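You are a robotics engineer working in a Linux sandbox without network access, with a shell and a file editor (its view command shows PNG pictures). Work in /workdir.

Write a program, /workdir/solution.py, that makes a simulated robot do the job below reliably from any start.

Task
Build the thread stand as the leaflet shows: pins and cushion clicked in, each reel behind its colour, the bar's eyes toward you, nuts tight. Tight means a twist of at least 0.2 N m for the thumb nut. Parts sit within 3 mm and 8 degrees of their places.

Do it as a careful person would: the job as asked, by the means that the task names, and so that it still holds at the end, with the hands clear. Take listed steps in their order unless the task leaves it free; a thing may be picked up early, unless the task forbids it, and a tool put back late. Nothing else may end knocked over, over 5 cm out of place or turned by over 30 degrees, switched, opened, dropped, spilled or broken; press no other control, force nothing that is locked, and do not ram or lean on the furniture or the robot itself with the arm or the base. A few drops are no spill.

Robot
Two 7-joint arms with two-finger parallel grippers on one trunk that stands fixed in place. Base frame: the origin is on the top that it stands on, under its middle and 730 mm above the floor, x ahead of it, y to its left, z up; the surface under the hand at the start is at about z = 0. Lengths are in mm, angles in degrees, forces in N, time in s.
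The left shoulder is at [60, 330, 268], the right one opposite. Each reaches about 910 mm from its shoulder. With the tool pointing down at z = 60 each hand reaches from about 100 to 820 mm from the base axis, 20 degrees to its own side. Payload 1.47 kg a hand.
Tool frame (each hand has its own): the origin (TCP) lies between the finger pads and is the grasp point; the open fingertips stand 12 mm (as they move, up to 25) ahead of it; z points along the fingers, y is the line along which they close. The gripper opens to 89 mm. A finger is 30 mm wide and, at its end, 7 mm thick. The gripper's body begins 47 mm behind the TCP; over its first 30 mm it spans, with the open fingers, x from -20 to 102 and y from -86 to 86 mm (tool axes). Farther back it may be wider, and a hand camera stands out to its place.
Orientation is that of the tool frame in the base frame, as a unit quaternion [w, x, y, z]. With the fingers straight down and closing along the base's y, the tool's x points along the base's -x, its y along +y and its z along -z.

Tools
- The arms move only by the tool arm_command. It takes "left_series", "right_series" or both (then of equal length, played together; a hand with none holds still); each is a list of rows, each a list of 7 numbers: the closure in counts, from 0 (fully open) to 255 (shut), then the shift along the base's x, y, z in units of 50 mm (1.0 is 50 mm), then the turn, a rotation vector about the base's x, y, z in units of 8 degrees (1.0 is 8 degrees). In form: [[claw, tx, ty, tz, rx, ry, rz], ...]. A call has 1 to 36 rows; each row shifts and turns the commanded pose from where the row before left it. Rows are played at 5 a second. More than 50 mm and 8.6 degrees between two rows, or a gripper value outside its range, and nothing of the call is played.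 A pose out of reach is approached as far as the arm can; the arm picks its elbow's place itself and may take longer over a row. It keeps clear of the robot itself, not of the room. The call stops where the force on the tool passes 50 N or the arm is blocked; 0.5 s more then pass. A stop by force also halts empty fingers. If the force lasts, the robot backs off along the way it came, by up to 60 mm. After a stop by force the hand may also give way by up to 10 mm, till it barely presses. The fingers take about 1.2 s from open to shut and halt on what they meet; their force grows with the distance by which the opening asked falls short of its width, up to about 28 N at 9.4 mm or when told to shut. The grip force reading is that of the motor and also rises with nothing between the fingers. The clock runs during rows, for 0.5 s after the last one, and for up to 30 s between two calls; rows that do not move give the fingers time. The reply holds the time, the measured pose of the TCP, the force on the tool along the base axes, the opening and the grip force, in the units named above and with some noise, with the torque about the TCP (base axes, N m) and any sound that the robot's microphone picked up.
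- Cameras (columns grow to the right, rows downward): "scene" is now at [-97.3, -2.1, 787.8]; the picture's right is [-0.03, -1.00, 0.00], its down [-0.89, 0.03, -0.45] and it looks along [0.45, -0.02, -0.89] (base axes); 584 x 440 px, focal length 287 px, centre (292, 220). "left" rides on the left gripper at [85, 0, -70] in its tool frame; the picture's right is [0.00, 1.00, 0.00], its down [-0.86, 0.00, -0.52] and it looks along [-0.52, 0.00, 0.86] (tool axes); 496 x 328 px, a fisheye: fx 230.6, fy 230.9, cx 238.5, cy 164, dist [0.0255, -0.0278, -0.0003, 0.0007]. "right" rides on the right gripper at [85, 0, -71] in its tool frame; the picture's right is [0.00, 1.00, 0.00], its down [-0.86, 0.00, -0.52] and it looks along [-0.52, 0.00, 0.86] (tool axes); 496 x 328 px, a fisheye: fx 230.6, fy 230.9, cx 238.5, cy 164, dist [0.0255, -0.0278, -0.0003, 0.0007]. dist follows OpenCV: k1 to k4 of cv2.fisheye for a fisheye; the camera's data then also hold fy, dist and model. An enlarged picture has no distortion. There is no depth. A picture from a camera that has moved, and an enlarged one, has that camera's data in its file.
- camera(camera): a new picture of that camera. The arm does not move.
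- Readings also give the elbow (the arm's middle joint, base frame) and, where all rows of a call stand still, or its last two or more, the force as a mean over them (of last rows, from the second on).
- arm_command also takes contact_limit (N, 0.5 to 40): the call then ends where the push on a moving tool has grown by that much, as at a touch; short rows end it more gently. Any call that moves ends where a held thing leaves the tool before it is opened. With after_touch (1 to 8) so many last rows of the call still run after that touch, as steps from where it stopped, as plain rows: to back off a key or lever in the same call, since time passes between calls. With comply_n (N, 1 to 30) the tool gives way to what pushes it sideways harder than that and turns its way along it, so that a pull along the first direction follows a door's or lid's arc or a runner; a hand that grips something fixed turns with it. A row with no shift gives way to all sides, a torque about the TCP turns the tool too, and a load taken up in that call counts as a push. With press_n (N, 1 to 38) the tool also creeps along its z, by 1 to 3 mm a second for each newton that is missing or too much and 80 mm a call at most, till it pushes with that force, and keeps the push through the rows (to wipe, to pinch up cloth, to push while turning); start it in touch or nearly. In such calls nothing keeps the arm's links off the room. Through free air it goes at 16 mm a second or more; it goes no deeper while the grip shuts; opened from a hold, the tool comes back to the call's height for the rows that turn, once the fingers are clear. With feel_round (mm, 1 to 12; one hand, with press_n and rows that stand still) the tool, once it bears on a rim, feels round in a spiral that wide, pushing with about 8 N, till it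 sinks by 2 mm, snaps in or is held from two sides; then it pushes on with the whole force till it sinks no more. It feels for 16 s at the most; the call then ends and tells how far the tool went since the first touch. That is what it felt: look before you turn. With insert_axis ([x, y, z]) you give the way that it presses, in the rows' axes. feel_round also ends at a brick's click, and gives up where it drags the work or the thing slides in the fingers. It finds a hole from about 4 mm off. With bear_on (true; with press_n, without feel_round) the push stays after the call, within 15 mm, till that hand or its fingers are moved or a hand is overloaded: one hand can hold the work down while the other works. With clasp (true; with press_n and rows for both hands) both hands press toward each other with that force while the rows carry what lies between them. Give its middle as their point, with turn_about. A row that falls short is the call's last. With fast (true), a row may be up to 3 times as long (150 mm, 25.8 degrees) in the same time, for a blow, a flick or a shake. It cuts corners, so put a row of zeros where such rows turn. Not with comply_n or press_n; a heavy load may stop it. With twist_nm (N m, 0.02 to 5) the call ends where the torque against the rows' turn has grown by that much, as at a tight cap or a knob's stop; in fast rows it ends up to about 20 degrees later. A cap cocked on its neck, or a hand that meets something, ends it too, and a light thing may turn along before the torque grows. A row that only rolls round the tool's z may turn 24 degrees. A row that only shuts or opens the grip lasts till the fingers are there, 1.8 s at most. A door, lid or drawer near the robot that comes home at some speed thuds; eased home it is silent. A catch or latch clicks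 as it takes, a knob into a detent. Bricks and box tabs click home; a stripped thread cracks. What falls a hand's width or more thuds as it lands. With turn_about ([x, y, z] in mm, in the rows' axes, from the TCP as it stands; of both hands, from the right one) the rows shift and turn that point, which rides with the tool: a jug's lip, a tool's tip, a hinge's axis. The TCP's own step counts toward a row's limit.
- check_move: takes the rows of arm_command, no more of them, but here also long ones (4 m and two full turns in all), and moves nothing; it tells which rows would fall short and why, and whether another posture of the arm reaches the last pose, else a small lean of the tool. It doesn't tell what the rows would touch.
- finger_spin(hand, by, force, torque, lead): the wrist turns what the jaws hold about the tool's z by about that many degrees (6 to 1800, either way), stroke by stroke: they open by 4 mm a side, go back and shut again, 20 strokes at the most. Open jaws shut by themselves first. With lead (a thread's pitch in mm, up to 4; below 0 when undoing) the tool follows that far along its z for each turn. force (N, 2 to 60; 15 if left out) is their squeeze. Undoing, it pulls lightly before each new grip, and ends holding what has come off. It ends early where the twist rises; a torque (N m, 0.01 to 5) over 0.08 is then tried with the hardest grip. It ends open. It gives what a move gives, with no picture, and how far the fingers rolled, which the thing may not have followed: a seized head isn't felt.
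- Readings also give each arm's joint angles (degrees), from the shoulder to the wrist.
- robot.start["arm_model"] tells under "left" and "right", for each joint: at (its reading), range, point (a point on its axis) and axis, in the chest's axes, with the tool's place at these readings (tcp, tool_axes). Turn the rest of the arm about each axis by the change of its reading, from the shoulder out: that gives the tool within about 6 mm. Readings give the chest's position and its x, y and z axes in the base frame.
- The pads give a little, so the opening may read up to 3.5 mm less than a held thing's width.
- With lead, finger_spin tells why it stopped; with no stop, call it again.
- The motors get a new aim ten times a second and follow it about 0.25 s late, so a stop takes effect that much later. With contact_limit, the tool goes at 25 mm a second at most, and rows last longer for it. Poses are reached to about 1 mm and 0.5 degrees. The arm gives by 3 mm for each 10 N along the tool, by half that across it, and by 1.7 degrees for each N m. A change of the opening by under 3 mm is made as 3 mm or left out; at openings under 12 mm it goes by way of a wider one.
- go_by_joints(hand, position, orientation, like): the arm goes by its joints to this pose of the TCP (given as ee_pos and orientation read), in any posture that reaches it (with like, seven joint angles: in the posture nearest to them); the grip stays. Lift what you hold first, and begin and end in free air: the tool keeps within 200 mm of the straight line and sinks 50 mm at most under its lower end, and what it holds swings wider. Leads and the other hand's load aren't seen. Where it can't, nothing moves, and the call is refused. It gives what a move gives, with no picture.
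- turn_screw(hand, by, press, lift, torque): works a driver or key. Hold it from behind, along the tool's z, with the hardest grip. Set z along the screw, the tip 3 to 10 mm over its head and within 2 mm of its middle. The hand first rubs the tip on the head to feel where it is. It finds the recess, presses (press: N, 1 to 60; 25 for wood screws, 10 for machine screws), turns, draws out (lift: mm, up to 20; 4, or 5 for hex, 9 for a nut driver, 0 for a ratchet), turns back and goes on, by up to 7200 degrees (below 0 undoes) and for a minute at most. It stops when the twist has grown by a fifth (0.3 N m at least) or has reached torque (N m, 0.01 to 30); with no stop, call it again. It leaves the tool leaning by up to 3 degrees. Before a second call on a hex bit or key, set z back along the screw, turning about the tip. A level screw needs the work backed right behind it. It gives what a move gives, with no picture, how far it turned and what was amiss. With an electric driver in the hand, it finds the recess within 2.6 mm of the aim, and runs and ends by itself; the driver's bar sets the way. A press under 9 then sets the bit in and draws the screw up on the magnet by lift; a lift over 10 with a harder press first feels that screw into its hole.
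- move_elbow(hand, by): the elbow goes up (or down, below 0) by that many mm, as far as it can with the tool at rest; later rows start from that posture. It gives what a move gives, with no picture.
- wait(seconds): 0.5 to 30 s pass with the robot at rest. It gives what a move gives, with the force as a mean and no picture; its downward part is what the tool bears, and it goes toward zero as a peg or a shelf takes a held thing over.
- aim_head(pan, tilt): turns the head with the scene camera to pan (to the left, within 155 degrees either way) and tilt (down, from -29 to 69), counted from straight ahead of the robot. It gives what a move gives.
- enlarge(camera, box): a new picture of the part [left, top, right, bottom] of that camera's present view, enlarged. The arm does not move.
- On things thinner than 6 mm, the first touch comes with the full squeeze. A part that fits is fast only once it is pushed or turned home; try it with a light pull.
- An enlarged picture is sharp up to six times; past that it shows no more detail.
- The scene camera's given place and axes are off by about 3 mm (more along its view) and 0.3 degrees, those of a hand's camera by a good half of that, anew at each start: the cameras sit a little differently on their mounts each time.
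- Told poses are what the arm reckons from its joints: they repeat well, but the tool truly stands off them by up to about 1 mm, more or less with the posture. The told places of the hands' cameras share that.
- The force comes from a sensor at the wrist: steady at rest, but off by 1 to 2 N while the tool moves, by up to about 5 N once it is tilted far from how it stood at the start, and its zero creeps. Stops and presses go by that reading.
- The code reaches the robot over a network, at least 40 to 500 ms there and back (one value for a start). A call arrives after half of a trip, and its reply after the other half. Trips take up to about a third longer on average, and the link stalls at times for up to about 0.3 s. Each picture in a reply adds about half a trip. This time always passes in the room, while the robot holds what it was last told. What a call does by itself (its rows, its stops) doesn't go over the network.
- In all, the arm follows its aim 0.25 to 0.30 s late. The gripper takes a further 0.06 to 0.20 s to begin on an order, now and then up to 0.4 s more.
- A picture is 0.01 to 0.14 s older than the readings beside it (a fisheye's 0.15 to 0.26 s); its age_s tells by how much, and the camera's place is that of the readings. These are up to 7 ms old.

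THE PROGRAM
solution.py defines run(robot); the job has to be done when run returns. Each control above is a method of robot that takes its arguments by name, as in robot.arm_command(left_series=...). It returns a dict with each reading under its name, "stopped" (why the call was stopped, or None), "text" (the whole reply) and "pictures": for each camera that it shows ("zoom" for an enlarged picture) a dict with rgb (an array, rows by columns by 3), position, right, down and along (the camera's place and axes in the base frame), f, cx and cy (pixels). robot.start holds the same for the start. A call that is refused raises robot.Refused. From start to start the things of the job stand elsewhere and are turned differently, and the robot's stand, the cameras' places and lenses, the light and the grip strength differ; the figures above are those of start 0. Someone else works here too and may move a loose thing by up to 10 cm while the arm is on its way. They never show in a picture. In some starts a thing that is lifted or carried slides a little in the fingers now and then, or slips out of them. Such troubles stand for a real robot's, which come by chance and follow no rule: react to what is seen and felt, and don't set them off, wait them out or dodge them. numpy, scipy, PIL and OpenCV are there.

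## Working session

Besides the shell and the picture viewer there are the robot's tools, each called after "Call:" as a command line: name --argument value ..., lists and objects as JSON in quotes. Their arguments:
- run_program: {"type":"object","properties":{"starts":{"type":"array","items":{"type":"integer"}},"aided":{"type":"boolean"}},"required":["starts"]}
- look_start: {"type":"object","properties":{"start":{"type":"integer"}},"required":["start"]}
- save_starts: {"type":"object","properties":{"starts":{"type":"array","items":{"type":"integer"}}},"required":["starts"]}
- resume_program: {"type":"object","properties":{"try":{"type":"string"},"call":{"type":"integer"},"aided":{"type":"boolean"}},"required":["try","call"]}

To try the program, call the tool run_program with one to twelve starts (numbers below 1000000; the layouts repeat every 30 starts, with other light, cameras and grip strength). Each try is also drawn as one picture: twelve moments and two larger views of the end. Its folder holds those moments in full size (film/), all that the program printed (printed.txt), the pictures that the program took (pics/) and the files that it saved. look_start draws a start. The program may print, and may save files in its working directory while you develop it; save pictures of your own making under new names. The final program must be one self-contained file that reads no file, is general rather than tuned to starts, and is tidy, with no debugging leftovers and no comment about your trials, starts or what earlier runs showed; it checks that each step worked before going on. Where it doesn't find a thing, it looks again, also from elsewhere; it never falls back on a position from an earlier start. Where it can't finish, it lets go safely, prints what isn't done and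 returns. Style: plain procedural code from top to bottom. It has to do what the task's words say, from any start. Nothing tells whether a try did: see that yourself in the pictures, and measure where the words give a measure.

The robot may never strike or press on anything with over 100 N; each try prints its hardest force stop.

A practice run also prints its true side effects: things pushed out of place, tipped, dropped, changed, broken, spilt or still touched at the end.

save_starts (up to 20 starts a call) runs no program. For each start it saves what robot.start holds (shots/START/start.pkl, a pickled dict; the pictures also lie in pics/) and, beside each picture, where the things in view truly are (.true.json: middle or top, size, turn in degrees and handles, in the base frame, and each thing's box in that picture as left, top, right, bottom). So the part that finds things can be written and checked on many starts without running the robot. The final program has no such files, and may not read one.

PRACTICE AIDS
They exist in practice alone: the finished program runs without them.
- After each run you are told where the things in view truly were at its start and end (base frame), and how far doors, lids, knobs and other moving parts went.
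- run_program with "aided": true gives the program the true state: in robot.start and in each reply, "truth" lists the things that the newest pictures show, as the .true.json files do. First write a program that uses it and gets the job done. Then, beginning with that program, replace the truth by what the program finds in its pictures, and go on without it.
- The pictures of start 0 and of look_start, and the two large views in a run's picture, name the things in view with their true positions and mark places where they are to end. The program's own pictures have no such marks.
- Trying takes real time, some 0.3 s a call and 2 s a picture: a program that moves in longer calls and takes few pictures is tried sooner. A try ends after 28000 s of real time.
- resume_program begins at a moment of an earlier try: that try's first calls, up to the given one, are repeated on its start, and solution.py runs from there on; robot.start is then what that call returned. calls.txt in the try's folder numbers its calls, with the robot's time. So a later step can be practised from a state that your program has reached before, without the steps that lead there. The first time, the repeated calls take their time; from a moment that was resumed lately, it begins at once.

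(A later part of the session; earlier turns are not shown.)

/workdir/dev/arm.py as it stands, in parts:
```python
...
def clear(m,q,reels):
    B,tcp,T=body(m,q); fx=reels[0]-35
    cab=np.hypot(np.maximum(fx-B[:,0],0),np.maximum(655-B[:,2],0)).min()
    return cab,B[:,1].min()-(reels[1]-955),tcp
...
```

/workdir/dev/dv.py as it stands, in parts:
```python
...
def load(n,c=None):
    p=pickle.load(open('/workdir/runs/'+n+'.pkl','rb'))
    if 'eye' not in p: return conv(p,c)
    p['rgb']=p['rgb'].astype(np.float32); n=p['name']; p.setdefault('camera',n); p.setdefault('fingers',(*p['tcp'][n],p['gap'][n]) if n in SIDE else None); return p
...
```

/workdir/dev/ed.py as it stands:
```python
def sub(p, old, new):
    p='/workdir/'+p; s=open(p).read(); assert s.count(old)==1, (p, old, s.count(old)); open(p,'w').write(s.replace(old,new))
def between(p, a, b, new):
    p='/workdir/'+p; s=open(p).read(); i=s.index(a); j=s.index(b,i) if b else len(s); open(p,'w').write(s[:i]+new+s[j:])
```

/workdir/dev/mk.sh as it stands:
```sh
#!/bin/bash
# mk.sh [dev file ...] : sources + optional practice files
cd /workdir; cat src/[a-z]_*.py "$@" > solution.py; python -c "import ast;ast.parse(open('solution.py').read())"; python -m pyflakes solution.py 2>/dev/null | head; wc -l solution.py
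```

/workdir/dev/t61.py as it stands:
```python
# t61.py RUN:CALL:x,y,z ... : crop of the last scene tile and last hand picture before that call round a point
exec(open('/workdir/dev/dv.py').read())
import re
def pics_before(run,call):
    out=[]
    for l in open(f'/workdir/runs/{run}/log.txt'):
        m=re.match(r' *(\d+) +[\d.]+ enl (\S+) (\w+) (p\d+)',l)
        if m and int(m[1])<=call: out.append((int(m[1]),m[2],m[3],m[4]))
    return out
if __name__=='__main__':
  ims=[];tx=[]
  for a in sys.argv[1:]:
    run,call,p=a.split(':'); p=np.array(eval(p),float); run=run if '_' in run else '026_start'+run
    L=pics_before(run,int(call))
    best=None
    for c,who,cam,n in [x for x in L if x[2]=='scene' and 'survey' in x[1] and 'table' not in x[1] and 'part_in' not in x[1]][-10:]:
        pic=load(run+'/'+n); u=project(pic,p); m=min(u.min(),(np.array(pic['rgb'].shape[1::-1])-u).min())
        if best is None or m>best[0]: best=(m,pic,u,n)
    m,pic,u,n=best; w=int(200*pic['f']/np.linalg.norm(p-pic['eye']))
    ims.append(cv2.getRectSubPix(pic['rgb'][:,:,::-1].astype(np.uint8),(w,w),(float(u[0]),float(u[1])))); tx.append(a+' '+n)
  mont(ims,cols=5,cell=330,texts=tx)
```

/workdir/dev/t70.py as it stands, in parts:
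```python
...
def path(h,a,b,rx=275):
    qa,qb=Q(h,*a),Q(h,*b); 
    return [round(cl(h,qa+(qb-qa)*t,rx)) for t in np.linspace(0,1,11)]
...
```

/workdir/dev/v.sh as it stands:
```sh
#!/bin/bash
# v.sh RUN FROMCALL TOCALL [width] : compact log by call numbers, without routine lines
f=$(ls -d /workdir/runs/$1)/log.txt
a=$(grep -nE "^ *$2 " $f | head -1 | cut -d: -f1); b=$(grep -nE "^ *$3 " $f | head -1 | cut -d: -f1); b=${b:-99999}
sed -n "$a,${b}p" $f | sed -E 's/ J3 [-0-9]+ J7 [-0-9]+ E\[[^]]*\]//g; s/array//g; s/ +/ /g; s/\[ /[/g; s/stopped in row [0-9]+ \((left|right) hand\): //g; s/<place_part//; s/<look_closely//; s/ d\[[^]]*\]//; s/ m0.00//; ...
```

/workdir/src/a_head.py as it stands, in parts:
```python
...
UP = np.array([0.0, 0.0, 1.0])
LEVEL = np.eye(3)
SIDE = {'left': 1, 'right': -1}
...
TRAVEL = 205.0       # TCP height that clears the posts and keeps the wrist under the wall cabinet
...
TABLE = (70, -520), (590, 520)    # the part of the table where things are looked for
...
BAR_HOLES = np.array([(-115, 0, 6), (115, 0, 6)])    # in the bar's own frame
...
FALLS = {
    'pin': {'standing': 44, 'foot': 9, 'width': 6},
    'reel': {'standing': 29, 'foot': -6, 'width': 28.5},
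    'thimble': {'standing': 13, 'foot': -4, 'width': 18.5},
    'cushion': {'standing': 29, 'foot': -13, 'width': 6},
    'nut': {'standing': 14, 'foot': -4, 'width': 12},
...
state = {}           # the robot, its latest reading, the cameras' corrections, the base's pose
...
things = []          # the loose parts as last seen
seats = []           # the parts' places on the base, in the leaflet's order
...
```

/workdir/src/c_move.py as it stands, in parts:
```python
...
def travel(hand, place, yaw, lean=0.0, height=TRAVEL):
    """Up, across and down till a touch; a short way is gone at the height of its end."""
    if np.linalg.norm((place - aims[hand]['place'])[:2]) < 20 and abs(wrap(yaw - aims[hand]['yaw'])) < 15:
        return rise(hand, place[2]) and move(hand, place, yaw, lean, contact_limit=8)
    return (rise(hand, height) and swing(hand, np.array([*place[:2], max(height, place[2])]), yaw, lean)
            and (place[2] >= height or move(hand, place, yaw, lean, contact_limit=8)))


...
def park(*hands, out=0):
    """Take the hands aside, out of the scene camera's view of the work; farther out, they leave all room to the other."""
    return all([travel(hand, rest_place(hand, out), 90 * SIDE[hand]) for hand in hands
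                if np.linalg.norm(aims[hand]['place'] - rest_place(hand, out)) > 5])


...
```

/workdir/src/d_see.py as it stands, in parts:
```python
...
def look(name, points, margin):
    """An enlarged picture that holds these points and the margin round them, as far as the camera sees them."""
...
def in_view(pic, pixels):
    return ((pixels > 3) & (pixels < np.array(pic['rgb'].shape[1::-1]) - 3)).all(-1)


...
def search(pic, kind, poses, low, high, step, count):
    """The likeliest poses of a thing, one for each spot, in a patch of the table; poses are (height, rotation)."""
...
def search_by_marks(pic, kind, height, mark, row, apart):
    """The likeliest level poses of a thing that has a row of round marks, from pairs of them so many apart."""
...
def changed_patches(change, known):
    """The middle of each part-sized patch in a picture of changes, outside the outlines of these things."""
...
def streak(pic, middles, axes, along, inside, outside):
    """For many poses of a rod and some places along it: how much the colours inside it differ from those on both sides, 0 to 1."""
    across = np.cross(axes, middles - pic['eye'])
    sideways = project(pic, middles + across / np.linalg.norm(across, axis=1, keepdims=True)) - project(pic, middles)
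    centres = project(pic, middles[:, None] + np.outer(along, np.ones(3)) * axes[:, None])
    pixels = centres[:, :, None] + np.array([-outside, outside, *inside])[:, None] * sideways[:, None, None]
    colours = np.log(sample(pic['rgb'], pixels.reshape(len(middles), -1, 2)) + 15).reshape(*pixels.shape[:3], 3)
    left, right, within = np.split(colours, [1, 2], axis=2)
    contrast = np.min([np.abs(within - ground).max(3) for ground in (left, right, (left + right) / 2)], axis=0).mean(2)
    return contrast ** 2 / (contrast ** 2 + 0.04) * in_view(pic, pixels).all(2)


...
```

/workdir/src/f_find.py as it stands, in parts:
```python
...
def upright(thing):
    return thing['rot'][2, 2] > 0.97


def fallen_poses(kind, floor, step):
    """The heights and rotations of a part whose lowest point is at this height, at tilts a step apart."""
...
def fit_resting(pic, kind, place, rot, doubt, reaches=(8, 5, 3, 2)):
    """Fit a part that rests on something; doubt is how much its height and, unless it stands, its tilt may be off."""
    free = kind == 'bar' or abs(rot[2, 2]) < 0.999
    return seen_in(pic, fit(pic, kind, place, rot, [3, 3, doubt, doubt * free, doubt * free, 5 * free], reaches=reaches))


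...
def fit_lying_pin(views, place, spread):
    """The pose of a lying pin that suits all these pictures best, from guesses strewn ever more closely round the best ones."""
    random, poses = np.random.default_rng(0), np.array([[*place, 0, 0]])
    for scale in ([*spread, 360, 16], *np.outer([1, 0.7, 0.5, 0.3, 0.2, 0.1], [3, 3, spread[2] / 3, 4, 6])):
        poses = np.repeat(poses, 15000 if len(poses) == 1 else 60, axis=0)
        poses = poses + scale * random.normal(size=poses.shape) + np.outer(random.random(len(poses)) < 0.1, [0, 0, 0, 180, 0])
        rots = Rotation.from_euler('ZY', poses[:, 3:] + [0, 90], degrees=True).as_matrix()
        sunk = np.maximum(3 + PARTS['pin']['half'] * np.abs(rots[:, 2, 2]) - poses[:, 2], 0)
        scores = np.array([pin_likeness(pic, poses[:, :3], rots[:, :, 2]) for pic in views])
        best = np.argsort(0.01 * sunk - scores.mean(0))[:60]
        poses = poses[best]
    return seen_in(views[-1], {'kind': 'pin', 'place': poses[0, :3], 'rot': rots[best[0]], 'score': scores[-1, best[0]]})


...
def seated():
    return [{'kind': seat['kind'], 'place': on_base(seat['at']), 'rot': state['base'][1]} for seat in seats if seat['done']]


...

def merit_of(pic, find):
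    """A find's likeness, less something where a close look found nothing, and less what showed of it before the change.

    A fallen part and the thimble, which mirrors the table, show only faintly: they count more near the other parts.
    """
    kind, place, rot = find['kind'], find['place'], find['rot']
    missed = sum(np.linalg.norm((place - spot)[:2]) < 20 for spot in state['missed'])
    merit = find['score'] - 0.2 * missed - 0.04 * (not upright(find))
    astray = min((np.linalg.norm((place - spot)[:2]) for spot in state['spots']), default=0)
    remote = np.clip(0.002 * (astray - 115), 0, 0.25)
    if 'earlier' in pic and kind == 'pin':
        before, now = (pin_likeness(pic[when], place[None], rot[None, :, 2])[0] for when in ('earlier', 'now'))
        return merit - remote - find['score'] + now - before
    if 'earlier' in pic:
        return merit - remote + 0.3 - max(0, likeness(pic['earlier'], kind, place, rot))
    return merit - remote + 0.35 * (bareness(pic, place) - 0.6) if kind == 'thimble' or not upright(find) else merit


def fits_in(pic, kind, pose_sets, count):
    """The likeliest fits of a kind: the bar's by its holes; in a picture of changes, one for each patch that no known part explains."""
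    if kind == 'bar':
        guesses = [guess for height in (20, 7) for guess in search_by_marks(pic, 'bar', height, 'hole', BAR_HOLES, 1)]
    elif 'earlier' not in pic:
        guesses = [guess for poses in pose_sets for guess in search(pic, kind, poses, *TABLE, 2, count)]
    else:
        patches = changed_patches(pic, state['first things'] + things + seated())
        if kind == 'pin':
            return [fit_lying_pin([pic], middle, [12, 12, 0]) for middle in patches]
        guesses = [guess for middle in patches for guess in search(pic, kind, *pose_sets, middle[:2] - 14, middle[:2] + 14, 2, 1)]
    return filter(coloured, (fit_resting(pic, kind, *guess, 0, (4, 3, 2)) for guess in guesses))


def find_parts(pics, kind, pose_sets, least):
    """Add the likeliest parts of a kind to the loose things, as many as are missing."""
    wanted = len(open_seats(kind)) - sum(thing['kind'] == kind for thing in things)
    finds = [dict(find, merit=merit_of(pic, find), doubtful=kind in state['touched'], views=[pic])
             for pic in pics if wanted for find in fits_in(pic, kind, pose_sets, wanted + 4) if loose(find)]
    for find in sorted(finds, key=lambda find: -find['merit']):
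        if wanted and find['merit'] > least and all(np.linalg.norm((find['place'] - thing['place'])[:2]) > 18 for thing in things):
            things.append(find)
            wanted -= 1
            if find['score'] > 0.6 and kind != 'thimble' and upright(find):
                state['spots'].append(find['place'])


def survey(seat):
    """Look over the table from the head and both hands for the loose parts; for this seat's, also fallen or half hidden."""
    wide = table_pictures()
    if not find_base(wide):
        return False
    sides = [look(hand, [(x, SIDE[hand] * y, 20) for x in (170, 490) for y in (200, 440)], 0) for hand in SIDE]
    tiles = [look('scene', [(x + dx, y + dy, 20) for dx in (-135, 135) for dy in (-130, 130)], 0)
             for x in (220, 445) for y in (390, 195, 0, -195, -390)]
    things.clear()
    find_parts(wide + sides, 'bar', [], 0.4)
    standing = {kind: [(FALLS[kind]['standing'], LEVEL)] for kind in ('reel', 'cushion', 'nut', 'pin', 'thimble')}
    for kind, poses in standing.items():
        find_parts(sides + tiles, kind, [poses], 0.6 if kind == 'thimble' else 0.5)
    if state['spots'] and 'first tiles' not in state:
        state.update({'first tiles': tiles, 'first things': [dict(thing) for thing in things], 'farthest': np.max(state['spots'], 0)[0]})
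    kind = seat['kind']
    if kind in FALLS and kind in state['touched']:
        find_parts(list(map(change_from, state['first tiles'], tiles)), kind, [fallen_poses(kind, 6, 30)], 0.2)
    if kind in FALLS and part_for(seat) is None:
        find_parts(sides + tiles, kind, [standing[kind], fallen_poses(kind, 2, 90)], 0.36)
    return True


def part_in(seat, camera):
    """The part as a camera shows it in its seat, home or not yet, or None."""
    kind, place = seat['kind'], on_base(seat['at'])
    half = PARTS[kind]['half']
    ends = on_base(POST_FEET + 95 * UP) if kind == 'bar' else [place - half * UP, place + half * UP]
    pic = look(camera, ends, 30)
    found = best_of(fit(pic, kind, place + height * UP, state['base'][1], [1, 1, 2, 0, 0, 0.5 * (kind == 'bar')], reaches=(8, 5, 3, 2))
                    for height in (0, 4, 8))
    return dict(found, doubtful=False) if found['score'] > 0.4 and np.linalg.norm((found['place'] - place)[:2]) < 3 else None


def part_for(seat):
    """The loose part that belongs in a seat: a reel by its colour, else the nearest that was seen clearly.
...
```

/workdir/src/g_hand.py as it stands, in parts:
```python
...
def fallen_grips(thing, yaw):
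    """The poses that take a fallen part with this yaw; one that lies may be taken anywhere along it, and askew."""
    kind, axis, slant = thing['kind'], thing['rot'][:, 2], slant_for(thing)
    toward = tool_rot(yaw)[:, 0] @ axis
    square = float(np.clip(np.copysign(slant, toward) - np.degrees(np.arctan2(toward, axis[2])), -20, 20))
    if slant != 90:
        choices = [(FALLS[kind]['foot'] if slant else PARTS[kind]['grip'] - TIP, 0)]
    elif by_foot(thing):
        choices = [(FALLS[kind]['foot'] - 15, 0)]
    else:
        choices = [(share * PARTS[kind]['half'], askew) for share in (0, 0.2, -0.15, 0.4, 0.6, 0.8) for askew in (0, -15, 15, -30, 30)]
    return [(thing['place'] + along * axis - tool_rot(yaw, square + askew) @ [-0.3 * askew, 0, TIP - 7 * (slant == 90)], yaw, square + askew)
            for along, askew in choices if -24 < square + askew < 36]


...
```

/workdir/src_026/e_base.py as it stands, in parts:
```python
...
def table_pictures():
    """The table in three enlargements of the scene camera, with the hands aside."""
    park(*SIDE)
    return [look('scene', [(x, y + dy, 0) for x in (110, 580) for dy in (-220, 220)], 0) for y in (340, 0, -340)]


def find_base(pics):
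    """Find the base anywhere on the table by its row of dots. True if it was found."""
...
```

```bash
cd /workdir; cat > /tmp/e.py <<'P'
exec(open('dev/ed.py').read())
sub('src/d_see.py',"    return contrast ** 2 / (contrast ** 2 + 0.04) * in_view(pic, pixels).all(2)","    return np.where(in_view(pic, pixels).all(2), contrast ** 2 / (contrast ** 2 + 0.04), 0.4)")
sub('src/f_find.py',"""        if wanted and find['merit'] > least and all(np.linalg.norm((find['place'] - thing['place'])[:2]) > 18 for thing in things):
""","""        if wanted and find['merit'] > least and all(distinct(find, thing) for thing in things):
""")
sub('src/f_find.py',"""def merit_of(pic, find):""","""def distinct(find, thing):
    \"\"\"Whether two finds are not of one part; a pin may lie close by a standing one.\"\"\"
    if find['kind'] == thing['kind'] == 'pin' and not upright(find):
        return np.linalg.norm(find['place'] - thing['place']) > 30
    return np.linalg.norm((find['place'] - thing['place'])[:2]) > 18


def merit_of(pic, find):""")
sub('src/g_hand.py',"(0, -15, 15, -30, 30)","(0, -15, 15, 30)")
sub('src/f_find.py',"np.argsort(0.01 * sunk - scores.mean(0))","np.argsort(0.015 * sunk - scores.mean(0))")
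P
python /tmp/e.py; python dev/t78.py | grep -E "^[0-9]"; dev/v.sh 029_start7 725 760 190 | head -50
```

```text
0 T [ 296. -207.    5.] t93 6s TRUE  [ 292. -205.   14.] m0.81
1 T [ 272. -260.   19.] t107 2s TRUE  [ 275. -261.   14.] m0.84
2 T [202. -54.  21.] t93 2s TRUE  [205. -55.  14.] m0.76
3 T [ 253. -128.   19.] t90 4s TRUE  [ 255. -131.   14.] m0.98; TRUE  [205. -56.  14.] m0.75
4 T [300.  32.  21.] t93 3s TRUE  [305.  32.  14.] m0.87
5 T [ 368. -256.   15.] t104 11s TRUE  [305.  31.  14.] m0.88; TRUE  [ 372. -258.   14.] m0.70
6 T [308.  32.  21.] t93 13s TRUE  [313.  30.  14.] m0.86; TRUE  [ 372. -258.   14.] m0.71
7 T [ 253. -196.   14.] t71 4s TRUE  [ 255. -196.   14.] m0.67
8 T [ 365. -301.   27.] t86 5s TRUE  [ 369. -310.   14.] m0.89; TRUE  [ 256. -196.   14.] m0.65
9 T [ 172. -310.   35.] t66 3s 
10 T [ 260. -174.    5.] t93 13s TRUE  [ 257. -172.   14.] m0.65; false [ 185. -287.   14.] m0.24
11 T [ 170. -307.   17.] t108 10s TRUE  [ 172. -309.   14.] m0.66; TRUE  [ 257. -172.   14.] m0.64
 near reel [335. 223.2 29.4] sc 0.83 [0.24, 1.16] was [336.1 223.4 29. ] 0.76 tilt 0 T (([335, 223, 30]), 0.0, 0)
727 arm take | l [334.9 222.9 87.7] y168 g42.8 F[-0.3 0.1 -0.4] 
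729 arm take | l [334.5 222.9 49.6] y168 g42.8 F[-0.6 -0.3 -0.2] 
731 arm lift | l [334.9 223.4 63.1] y168 g28.4 F[-0.3 0. -0.4] 
732 arm bring | l [334.8 223.2 157. ] y168 g28.4 F[-0.3 0.1 -0.4] 
733 arm bring | l [333.8 219.7 157.9] y168 g28.4 F[-0.2 -0.3 -0.5] 
734 arm set_gap<bring | l [333.8 219.7 157.8] y168 g43.2 F[-0.4 -0.4 -0.2] ['heard: thud']
 DROP reel [333.8 219.7 157.8]
 SEEN reel [([336.0, 220.0, 29.0], 0, 0.7)] T [([262.0, 226.0, 19.0], -127.0, 90), ([194.0, 272.0, 19.0], 17.0, 90)]
 part_in False reel [210. 20.5 50.5] tilt 0.0 yaw -88.3 sc 0.03 d [0.5 -0.3 8.5] T (([208, 65, 43]), -77.0, 0)
 near reel [336.8 221.1 30.7] sc 0.04 [0.2, 0.4] was [335.9 220.3 29. ] 0.70 tilt 0 T (([338, 250, 30]), 23.0, 0)
 pick False reel
=== fill False reel [-21.5 -30. 42. ] call 759
```

```bash
cd /workdir; dev/v.sh 029_start7 606 725 200 | grep -E "near|SEEN|DROP|pick|fill|part_in"; echo; dev/v.sh 029_start7 760 1031 200 | grep -E "near|SEEN|DROP|pick|fill|part_in|hand_over True|touch"; python dev/t61.py 029_start7:660:194,272,19 029_start7:756:262,226,19 029_start7:930:262,226,19 029_start7:1030:262,226,19 029_start7:1430:122,2,13 >/dev/null
```

```text
 SEEN reel [([276.0, 223.0, 29.0], 0, 0.76)] T []
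 near reel [274.9 223.2 29.5] sc 0.82 [0.85, 0.55] was [276.2 223.3 29. ] 0.76 tilt 0 T (([275, 223, 30]), 0.0, 0)
 DROP reel [228.2 143.5 205. ]
 SEEN reel [([337.0, -260.0, 30.0], 120, np.float64(0.52))] T [([262.0, 226.0, 19.0], -127.0, 90), ([192.0, 275.0, 20.0], 19.0, 88)]
 part_in False reel [207.2 107. 50.3] tilt 0.0 yaw -88.3 sc 0.02 d [0.3 0.2 8.3] T (([262, 226, 19]), -127.0, 90)
 near reel [339.6 -258.6 28.9] tilt 122.8 yaw -50.0 sc 0.14 [0.25, 0.4] was [337.1 -260.5 30. ] 0.26 tilt 120 T (([335, 223, 30]), 0.0, 0)
 pick False reel
=== fill False reel [-107.5 -30. 42. ] call 659
 SEEN reel [([218.0, 287.0, 29.0], 0, 0.77)] T [([262.0, 226.0, 19.0], -127.0, 90), ([192.0, 275.0, 20.0], 19.0, 88)]
 near reel [216.7 288.5 29.7] sc 0.81 [0.56, 0.95] was [217.8 286.8 29. ] 0.77 tilt 0 T (([216, 288, 30]), -1.0, 0)
 pick False reel
 SEEN reel [([218.0, 288.0, 29.0], 0, 0.79)] T [([262.0, 226.0, 19.0], -127.0, 90), ([193.0, 276.0, 19.0], 17.0, 90)]
 near reel [216.9 289. 29.2] sc 0.76 [0.61, 0.84] was [218.4 287.8 29. ] 0.79 tilt 0 T (([218, 289, 30]), -3.0, 0)
 part_in True reel [208.3 65. 42.4] tilt 0.0 yaw -87.8 sc 0.80 d [-0.1 0.8 0.7] T (([208, 65, 43]), -77.0, 0)
=== fill True reel [-64.5 -30. 42. ] call 721

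 SEEN reel [([194.0, 271.0, 21.0], 90, np.float64(1.0))] T [([262.0, 226.0, 19.0], -127.0, 90), ([194.0, 272.0, 19.0], 17.0, 90)]
 near reel [194. 271.5 19.1] tilt 89.4 yaw -72.5 sc 0.79 [-0.42, 0.29] was [193.8 271.1 20.6] 0.74 tilt 90 T (([194, 272, 19]), 17.0, 90)
786 arm take | l [193.5 270.7 40.1] y-73 g42.4 F[-0.1 0.1 1.3] touch 
794 arm lay_by<set_right | l [120.3 -2.4 35.2] y78 g26.8 F[-0.5 0.2 0.9] touch 
 near reel [120.6 -2.9 12.8] tilt 90.6 yaw -101.2 sc 0.92 [-0.42, 0.21] was [120.1 -3.3 14.2] 0.74 tilt 90 T (([121, -3, 13]), 168.0, 90)
 hand_over True left right reel [-0.3 0. 21.8] -0.0
828 arm lower | r [211.1 -21.7 63.7] y-126 g26.8 F[-0.8 0.2 1.2] touch 
 part_in True reel [210.8 -22.1 42.7] tilt 0.0 yaw -88.4 sc 0.90 d [0.6 0. 0.2] T (([210, -22, 43]), -59.0, 0)
=== fill True reel [21.5 -30. 42. ] call 831
 near reel [335.1 286.6 29.4] sc 0.75 [-0.15, -0.41] was [336.4 287.4 29. ] 0.80 tilt 0 T (([335, 287, 30]), 0.0, 0)
 part_in True reel [212.3 -65. 39.6] tilt 0.0 yaw -87.8 sc 0.89 d [0.3 0.3 -2.9] T (([212, -65, 40]), -174.0, 0)
=== fill True reel [64.5 -30. 42. ] call 855
 near reel [275.2 287.5 29.4] sc 0.79 [0.15, 0.3] was [275.8 287. 29. ] 0.76 tilt 0 T (([275, 287, 30]), 0.0, 0)
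875 arm lower | l [213.1 -108.5 59. ] y60 g28.8 F[-0.2 -0.2 0.3] touch 
 part_in True reel [213.8 -108.5 39.9] tilt 0.0 yaw -87.8 sc 0.89 d [0.4 -0.1 -1.8] T (([213, -108, 40]), -114.0, 0)
=== fill True reel [107.5 -30. 42. ] call 878
 SEEN reel [] T [([262.0, 226.0, 19.0], -127.0, 90)]
 part_in False reel [207. 106.9 50.1] tilt 0.0 yaw -88.3 sc 0.04 d [0.1 0.1 8.1] T (([208, 65, 43]), -77.0, 0)
 SEEN reel [([337.0, -260.0, 30.0], 120, np.float64(0.5))] T [([262.0, 226.0, 19.0], -127.0, 90)]
 part_in False reel [207.2 107. 50.2] tilt 0.0 yaw -88.3 sc 0.01 d [0.3 0.2 8.2] T (([208, 65, 43]), -77.0, 0)
 near reel [341.4 -257.1 28. ] tilt 120.5 yaw -47.9 sc 0.15 [0.24, 0.4] was [337.2 -260. 30. ] 0.24 tilt 120 T (([213, -108, 40]), -114.0, 0)
 pick False reel
 SEEN reel [] T [([262.0, 226.0, 19.0], -127.0, 90)]
 part_in False reel [207.2 106.9 50.5] tilt 0.0 yaw -88.3 sc 0.03 d [0.3 0.1 8.5] T (([208, 65, 43]), -77.0, 0)
=== fill False reel [-107.5 -30. 42. ] call 937
 part_in False reel [210. 21. 50.7] tilt 0.0 yaw -88.3 sc 0.05 d [0.6 0.1 8.7] T (([210, -22, 43]), -59.0, 0)
 near reel [338.9 250.2 29. ] sc 0.72 [0.2, 1.12] was [340.9 251. 29. ] 0.76 tilt 0 T (([338, 250, 30]), 23.0, 0)
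957 arm lower | l [208.9 20.6 61.8] y114 g28.8 F[-0.4 -0.2 0.6] touch 
 part_in True reel [209.7 20.3 42.8] tilt 0.0 yaw -87.8 sc 0.71 d [0.1 -0.7 0.7] T (([209, 21, 43]), 29.0, 0)
=== fill True reel [-21.5 -30. 42. ] call 960
 SEEN reel [([337.0, -260.0, 30.0], 120, np.float64(0.52))] T [([262.0, 226.0, 19.0], -127.0, 90)]
 part_in False reel [206.8 106.9 49.9] tilt 0.0 yaw -88.3 sc 0.01 d [-0. 0.1 7.9] T (([208, 65, 43]), -77.0, 0)
 near reel [339.7 -258.4 28.9] tilt 123.6 yaw -50.0 sc 0.15 [0.25, 0.4] was [337.1 -260.4 30. ] 0.26 tilt 120 T (([213, -108, 40]), -114.0, 0)
 pick False reel
 SEEN reel [([172.0, -207.0, 30.0], 120, np.float64(0.46))] T [([262.0, 226.0, 19.0], -127.0, 90)]
 part_in False reel [206.7 107.1 49.8] tilt 0.0 yaw -88.3 sc 0.02 d [-0.2 0.3 7.8] T (([208, 65, 43]), -77.0, 0)
 near reel [186.3 -212.2 25. ] tilt 91.6 yaw 0.0 sc 0.46 [0.3, 0.48] was [172.1 -207.1 30. ] 0.20 tilt 120 T (([213, -108, 40]), -114.0, 0)
 near reel [183.9 -212.6 23.2] tilt 90.7 yaw -178.0 sc 0.04 [0.14, 0.3] was [186.3 -212.2 25. ] 0.20 tilt 92 T (([213, -108, 40]), -114.0, 0)
 pick False reel
 SEEN reel [] T [([262.0, 226.0, 19.0], -127.0, 90)]
```

View /workdir/pics/o.png

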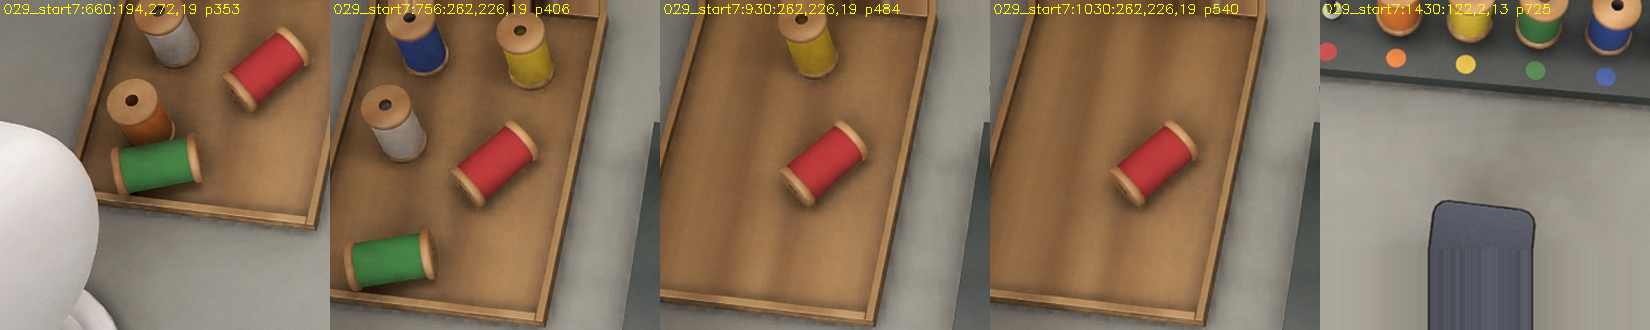

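```bash
cd /workdir; cat > /tmp/e.py <<'P'
exec(open('dev/ed.py').read())
between('src/f_find.py','def fits_in(','def find_parts(','''def fits_in(pic, kind, fallen, count):
    """The likeliest fits of a kind: the bar's by its holes; in a picture of changes, one for each patch that no known part explains."""
    if kind == 'bar':
        guesses = [guess for height in (20, 7) for guess in search_by_marks(pic, 'bar', height, 'hole', BAR_HOLES, 1)]
    elif 'earlier' not in pic:
        pose_sets = [[(FALLS[kind]['standing'], LEVEL)]] + [fallen_poses(kind, 2, 90)] * fallen
        guesses = [guess for poses in pose_sets for guess in search(pic, kind, poses, *TABLE, 2, count)]
    else:
        patches, poses = changed_patches(pic, state['first things'] + things + seated()), fallen_poses(kind, 6, 30)
        if kind == 'pin':
            return [fit_lying_pin([pic], middle, [12, 12, 0]) for middle in patches]
        guesses = [guess for middle in patches for guess in search(pic, kind, poses, middle[:2] - 14, middle[:2] + 14, 2, 1)]
    return filter(coloured, (fit_resting(pic, kind, *guess, 0, (4, 3, 2)) for guess in guesses))


''')
sub('src/f_find.py',"def find_parts(pics, kind, pose_sets, least):","def find_parts(pics, kind, least, fallen=False):")
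sub('src/f_find.py',"fits_in(pic, kind, pose_sets, wanted + 4)","fits_in(pic, kind, fallen, wanted + 4)")
between('src/f_find.py','def survey(','def part_in(','''def pictures_from_behind():
    """The base and the table before it, seen by a hand from the far side: what the mast and the seated parts hide from the head."""
    place = state['base'][0]
    there = travel('left', place + TRAVEL * UP, 180)
    pics = [look('left', [(x, place[1] + y + dy, 10) for x in (90, place[0] + 70) for dy in (-110, 110)], 0) for y in (-170, 0, 170) if there]
    park('left')
    return pics


def survey(seat):
    """Look over the table from the head and both hands for the loose parts; for this seat's, also fallen or half hidden."""
    wide = table_pictures()
    if not find_base(wide):
        return False
    sides = [look(hand, [(x, SIDE[hand] * y, 20) for x in (170, 490) for y in (200, 440)], 0) for hand in SIDE]
    tiles = [look('scene', [(x + dx, y + dy, 20) for dx in (-135, 135) for dy in (-130, 130)], 0)
             for x in (220, 445) for y in (390, 195, 0, -195, -390)]
    things.clear()
    find_parts(wide + sides, 'bar', 0.4)
    for kind in ('reel', 'cushion', 'nut', 'pin', 'thimble'):
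        find_parts(sides + tiles, kind, 0.6 if kind == 'thimble' else 0.5)
    if state['spots'] and 'first tiles' not in state:
        state.update({'first tiles': tiles, 'first things': [dict(thing) for thing in things], 'farthest': np.max(state['spots'], 0)[0]})
    kind = seat['kind']
    changes = list(map(change_from, state['first tiles'], tiles)) if kind in state['touched'] and kind in FALLS else []
    find_parts(changes, kind, 0.58)
    if kind in FALLS and part_for(seat) is None:
        things[:] = [thing for thing in things if thing['kind'] != kind or thing['score'] > 0.55]
        find_parts(sides + tiles + (changes and changes + pictures_from_behind()), kind, 0.36, fallen=True)
    return True


''')
P
python /tmp/e.py
cat > dev/t79.py <<'P'
# replay of the surveys in runs with drops: t79.py 'RUN*' [kinds]
exec(open('/workdir/dev/t72.py').read().split("\nif __name__")[0])
from multiprocessing import Pool
NAME={'pin':'reel pin','reel':'cotton reel','cushion':'pin cushion','thimble':'thimble','nut':'thumb nut','bar':'guide bar'}
def cases(run):
    out=[]; L=open(f'/workdir/runs/{run}/log.txt').read().split('\n'); P=[]; seen=set(); call=0
    for n,l in enumerate(L):
        m=re.match(r' *(\d+) +[\d.]+ enl (\S+) (\w+) (p\d+)',l)
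        if m and 'survey' in m[2] and 'behind' not in m[2]: P.append(m[4]); call=int(m[1])
        if l.startswith('    SEEN'):
            kind=l.split()[1]; T=eval(l.split(' T ')[1]); at=[x for x in L[n:] if x.startswith('=== fill')]
            T=[t for t in T if t[2]>6 or kind in('cushion','thimble','nut')]
            if not at: break
            at=np.array(at[0].split('[')[1].split(']')[0].split(),float)
            key=(kind,tuple(at) if kind=='reel' else 0,tuple(tuple(np.round(np.array(t[0])/8)) for t in T))
            if key not in seen and T and len(P)>20: seen.add(key); out.append(dict(run=run,kind=kind,at=at,T=T,pics=P[-15:],firsts=P[5:15],call=call))
    return out
def job(c):
    global look,table_pictures,find_base,pictures_from_behind
    F=sorted(glob.glob(f"/workdir/runs/{c['run']}/state*.pkl")); f=[x for x in F if int(x[-8:-4])<=c['call']][-1]
    st,_,th,se,_,_=pickle.load(open(f,'rb')); state.clear(); state.update(st); seats[:]=se; things[:]=[]
    seat=[s for s in seats if s['kind']==c['kind'] and np.allclose(s['at'],c['at'])][0]
    for s in seats: s.setdefault('tried',False)
    if 'first things' not in state: state['first things']=pickle.load(open(F[0],'rb'))[2]+[dict(kind='pin',place=q,rot=LEVEL) for q in state['spots'] if abs(q[2]-44)<1]
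    state.update(missed=[],balked=[],touched={c['kind']},farthest=600)
    P=[load(c['run']+'/'+n) for n in c['pics']]; state['base']=P[-1]['base']; state['first tiles']=[load(c['run']+'/'+n) for n in c['firsts']]
    it=iter(P[3:]); look=lambda *a: next(it); table_pictures=lambda: P[:3]; find_base=lambda p: True; pictures_from_behind=lambda: []
    t=time.process_time(); survey(seat); ch=part_for(seat)
    d=lambda x:min(np.linalg.norm((x['place']-p[0])[:2]) for p in c['T'])
    sh=lambda x:f"{'*' if x is ch else ''}{'TRUE' if d(x)<17 else 'false'} {x['place'].round().astype(int).tolist()} t{np.degrees(np.arccos(np.clip(x['rot'][2,2],-1,1))):.0f} s{x['score']:.2f} m{x['merit']:.2f}{'c' if 'earlier' in x['views'][0] else ''}"
    return f"{c['run'][:3]}/{c['run'][9:]:2s} {c['call']:4d} {c['kind']:7s} T {[(np.array(x[0]).astype(int).tolist(),x[2]) for x in c['T']]} -> "+'; '.join(sh(x) for x in things if x['kind']==c['kind'] and (not upright(x) or c['kind'] not in('pin','reel') or x['score']<0.6))+f" {'' if ch else 'NONE '}{time.process_time()-t:.0f}s"
if __name__=='__main__':
    C=[c for r in sorted(glob.glob('/workdir/runs/'+sys.argv[1])) for c in cases(os.path.basename(r)) if c['kind']!='bar' and (len(sys.argv)<3 or c['kind'] in sys.argv[2])]
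    print(len(C),'cases',flush=True); cv2.setNumThreads(1)
    with Pool(2) as p:
        for r in p.imap(job,C): print(r,flush=True)
P
timeout 570 python dev/t79.py '029*' reel,cushion,thimble,nut
```

```text
28 cases
029/14  493 reel    T [([256, 152, 22], 68)] -> *TRUE [253, 146, 30] t120 s0.63 m0.89c 38s
029/14  591 reel    T [([213, 103, 43], 180)] ->  31s
029/14  703 thimble T [([337, -405, 11], 0)] -> *false [263, -131, 20] t30 s0.24 m0.46c 76s
029/14  756 thimble T [([306, -378, 9], 90)] -> *TRUE [300, -371, 16] t90 s0.42 m0.66c 26s
029/14  866 cushion T [([320, -280, 38], 30)] -> *TRUE [318, -277, 29] t0 s0.82 m0.82 12s
029/17  757 reel    T [([371, 349, 19], 90)] -> *TRUE [362, 347, 34] t150 s0.48 m0.66c 31s
029/17  850 reel    T [([294, 110, 43], 180)] -> false [516, 286, 30] t120 s0.14 m0.40c NONE 193s
029/17  874 reel    T [([294, 110, 43], 180)] ->  52s
029/17  942 reel    T [([294, 110, 43], 180)] ->  51s
029/17 1246 thimble T [([434, -102, 15], 90)] -> *false [310, 47, 17] t120 s0.58 m0.67c 33s
029/17 1410 cushion T [([507, 66, 17], 180)] -> *TRUE [501, 66, 27] t30 s0.58 m0.66c 34s
029/19  728 reel    T [([297, 171, 19], 90)] -> *TRUE [295, 166, 21] t90 s0.44 m0.69c 41s
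029/19  752 reel    T [([297, 171, 19], 90)] -> TRUE [295, 166, 21] t90 s0.47 m0.72c 42s
029/19  803 reel    T [([297, 171, 19], 90)] -> TRUE [295, 166, 21] t90 s0.45 m0.70c 44s
029/19  852 reel    T [([298, 171, 19], 90)] ->  43s
029/19  879 reel    T [([298, 170, 19], 90)] ->  41s
029/19  924 reel    T [([298, 170, 19], 90)] ->  42s
029/19 1107 thimble T [([339, -438, 9], 90)] -> *TRUE [341, -437, 13] t0 s0.49 m0.60 27s
029/19 1170 thimble T [([324, 4, 25], 90)] -> *TRUE [329, 4, 16] t90 s0.75 m0.90c 38s
029/19 1245 cushion T [([370, -338, 30], 0)] -> *TRUE [373, -338, 29] t0 s0.84 m0.84 20s
```

```bash
cd /workdir; pkill -f t79.py; cp -r src src_030; dev/mk.sh dev/wrap.py dev/trace.py
```

```text
1505 solution.py
```

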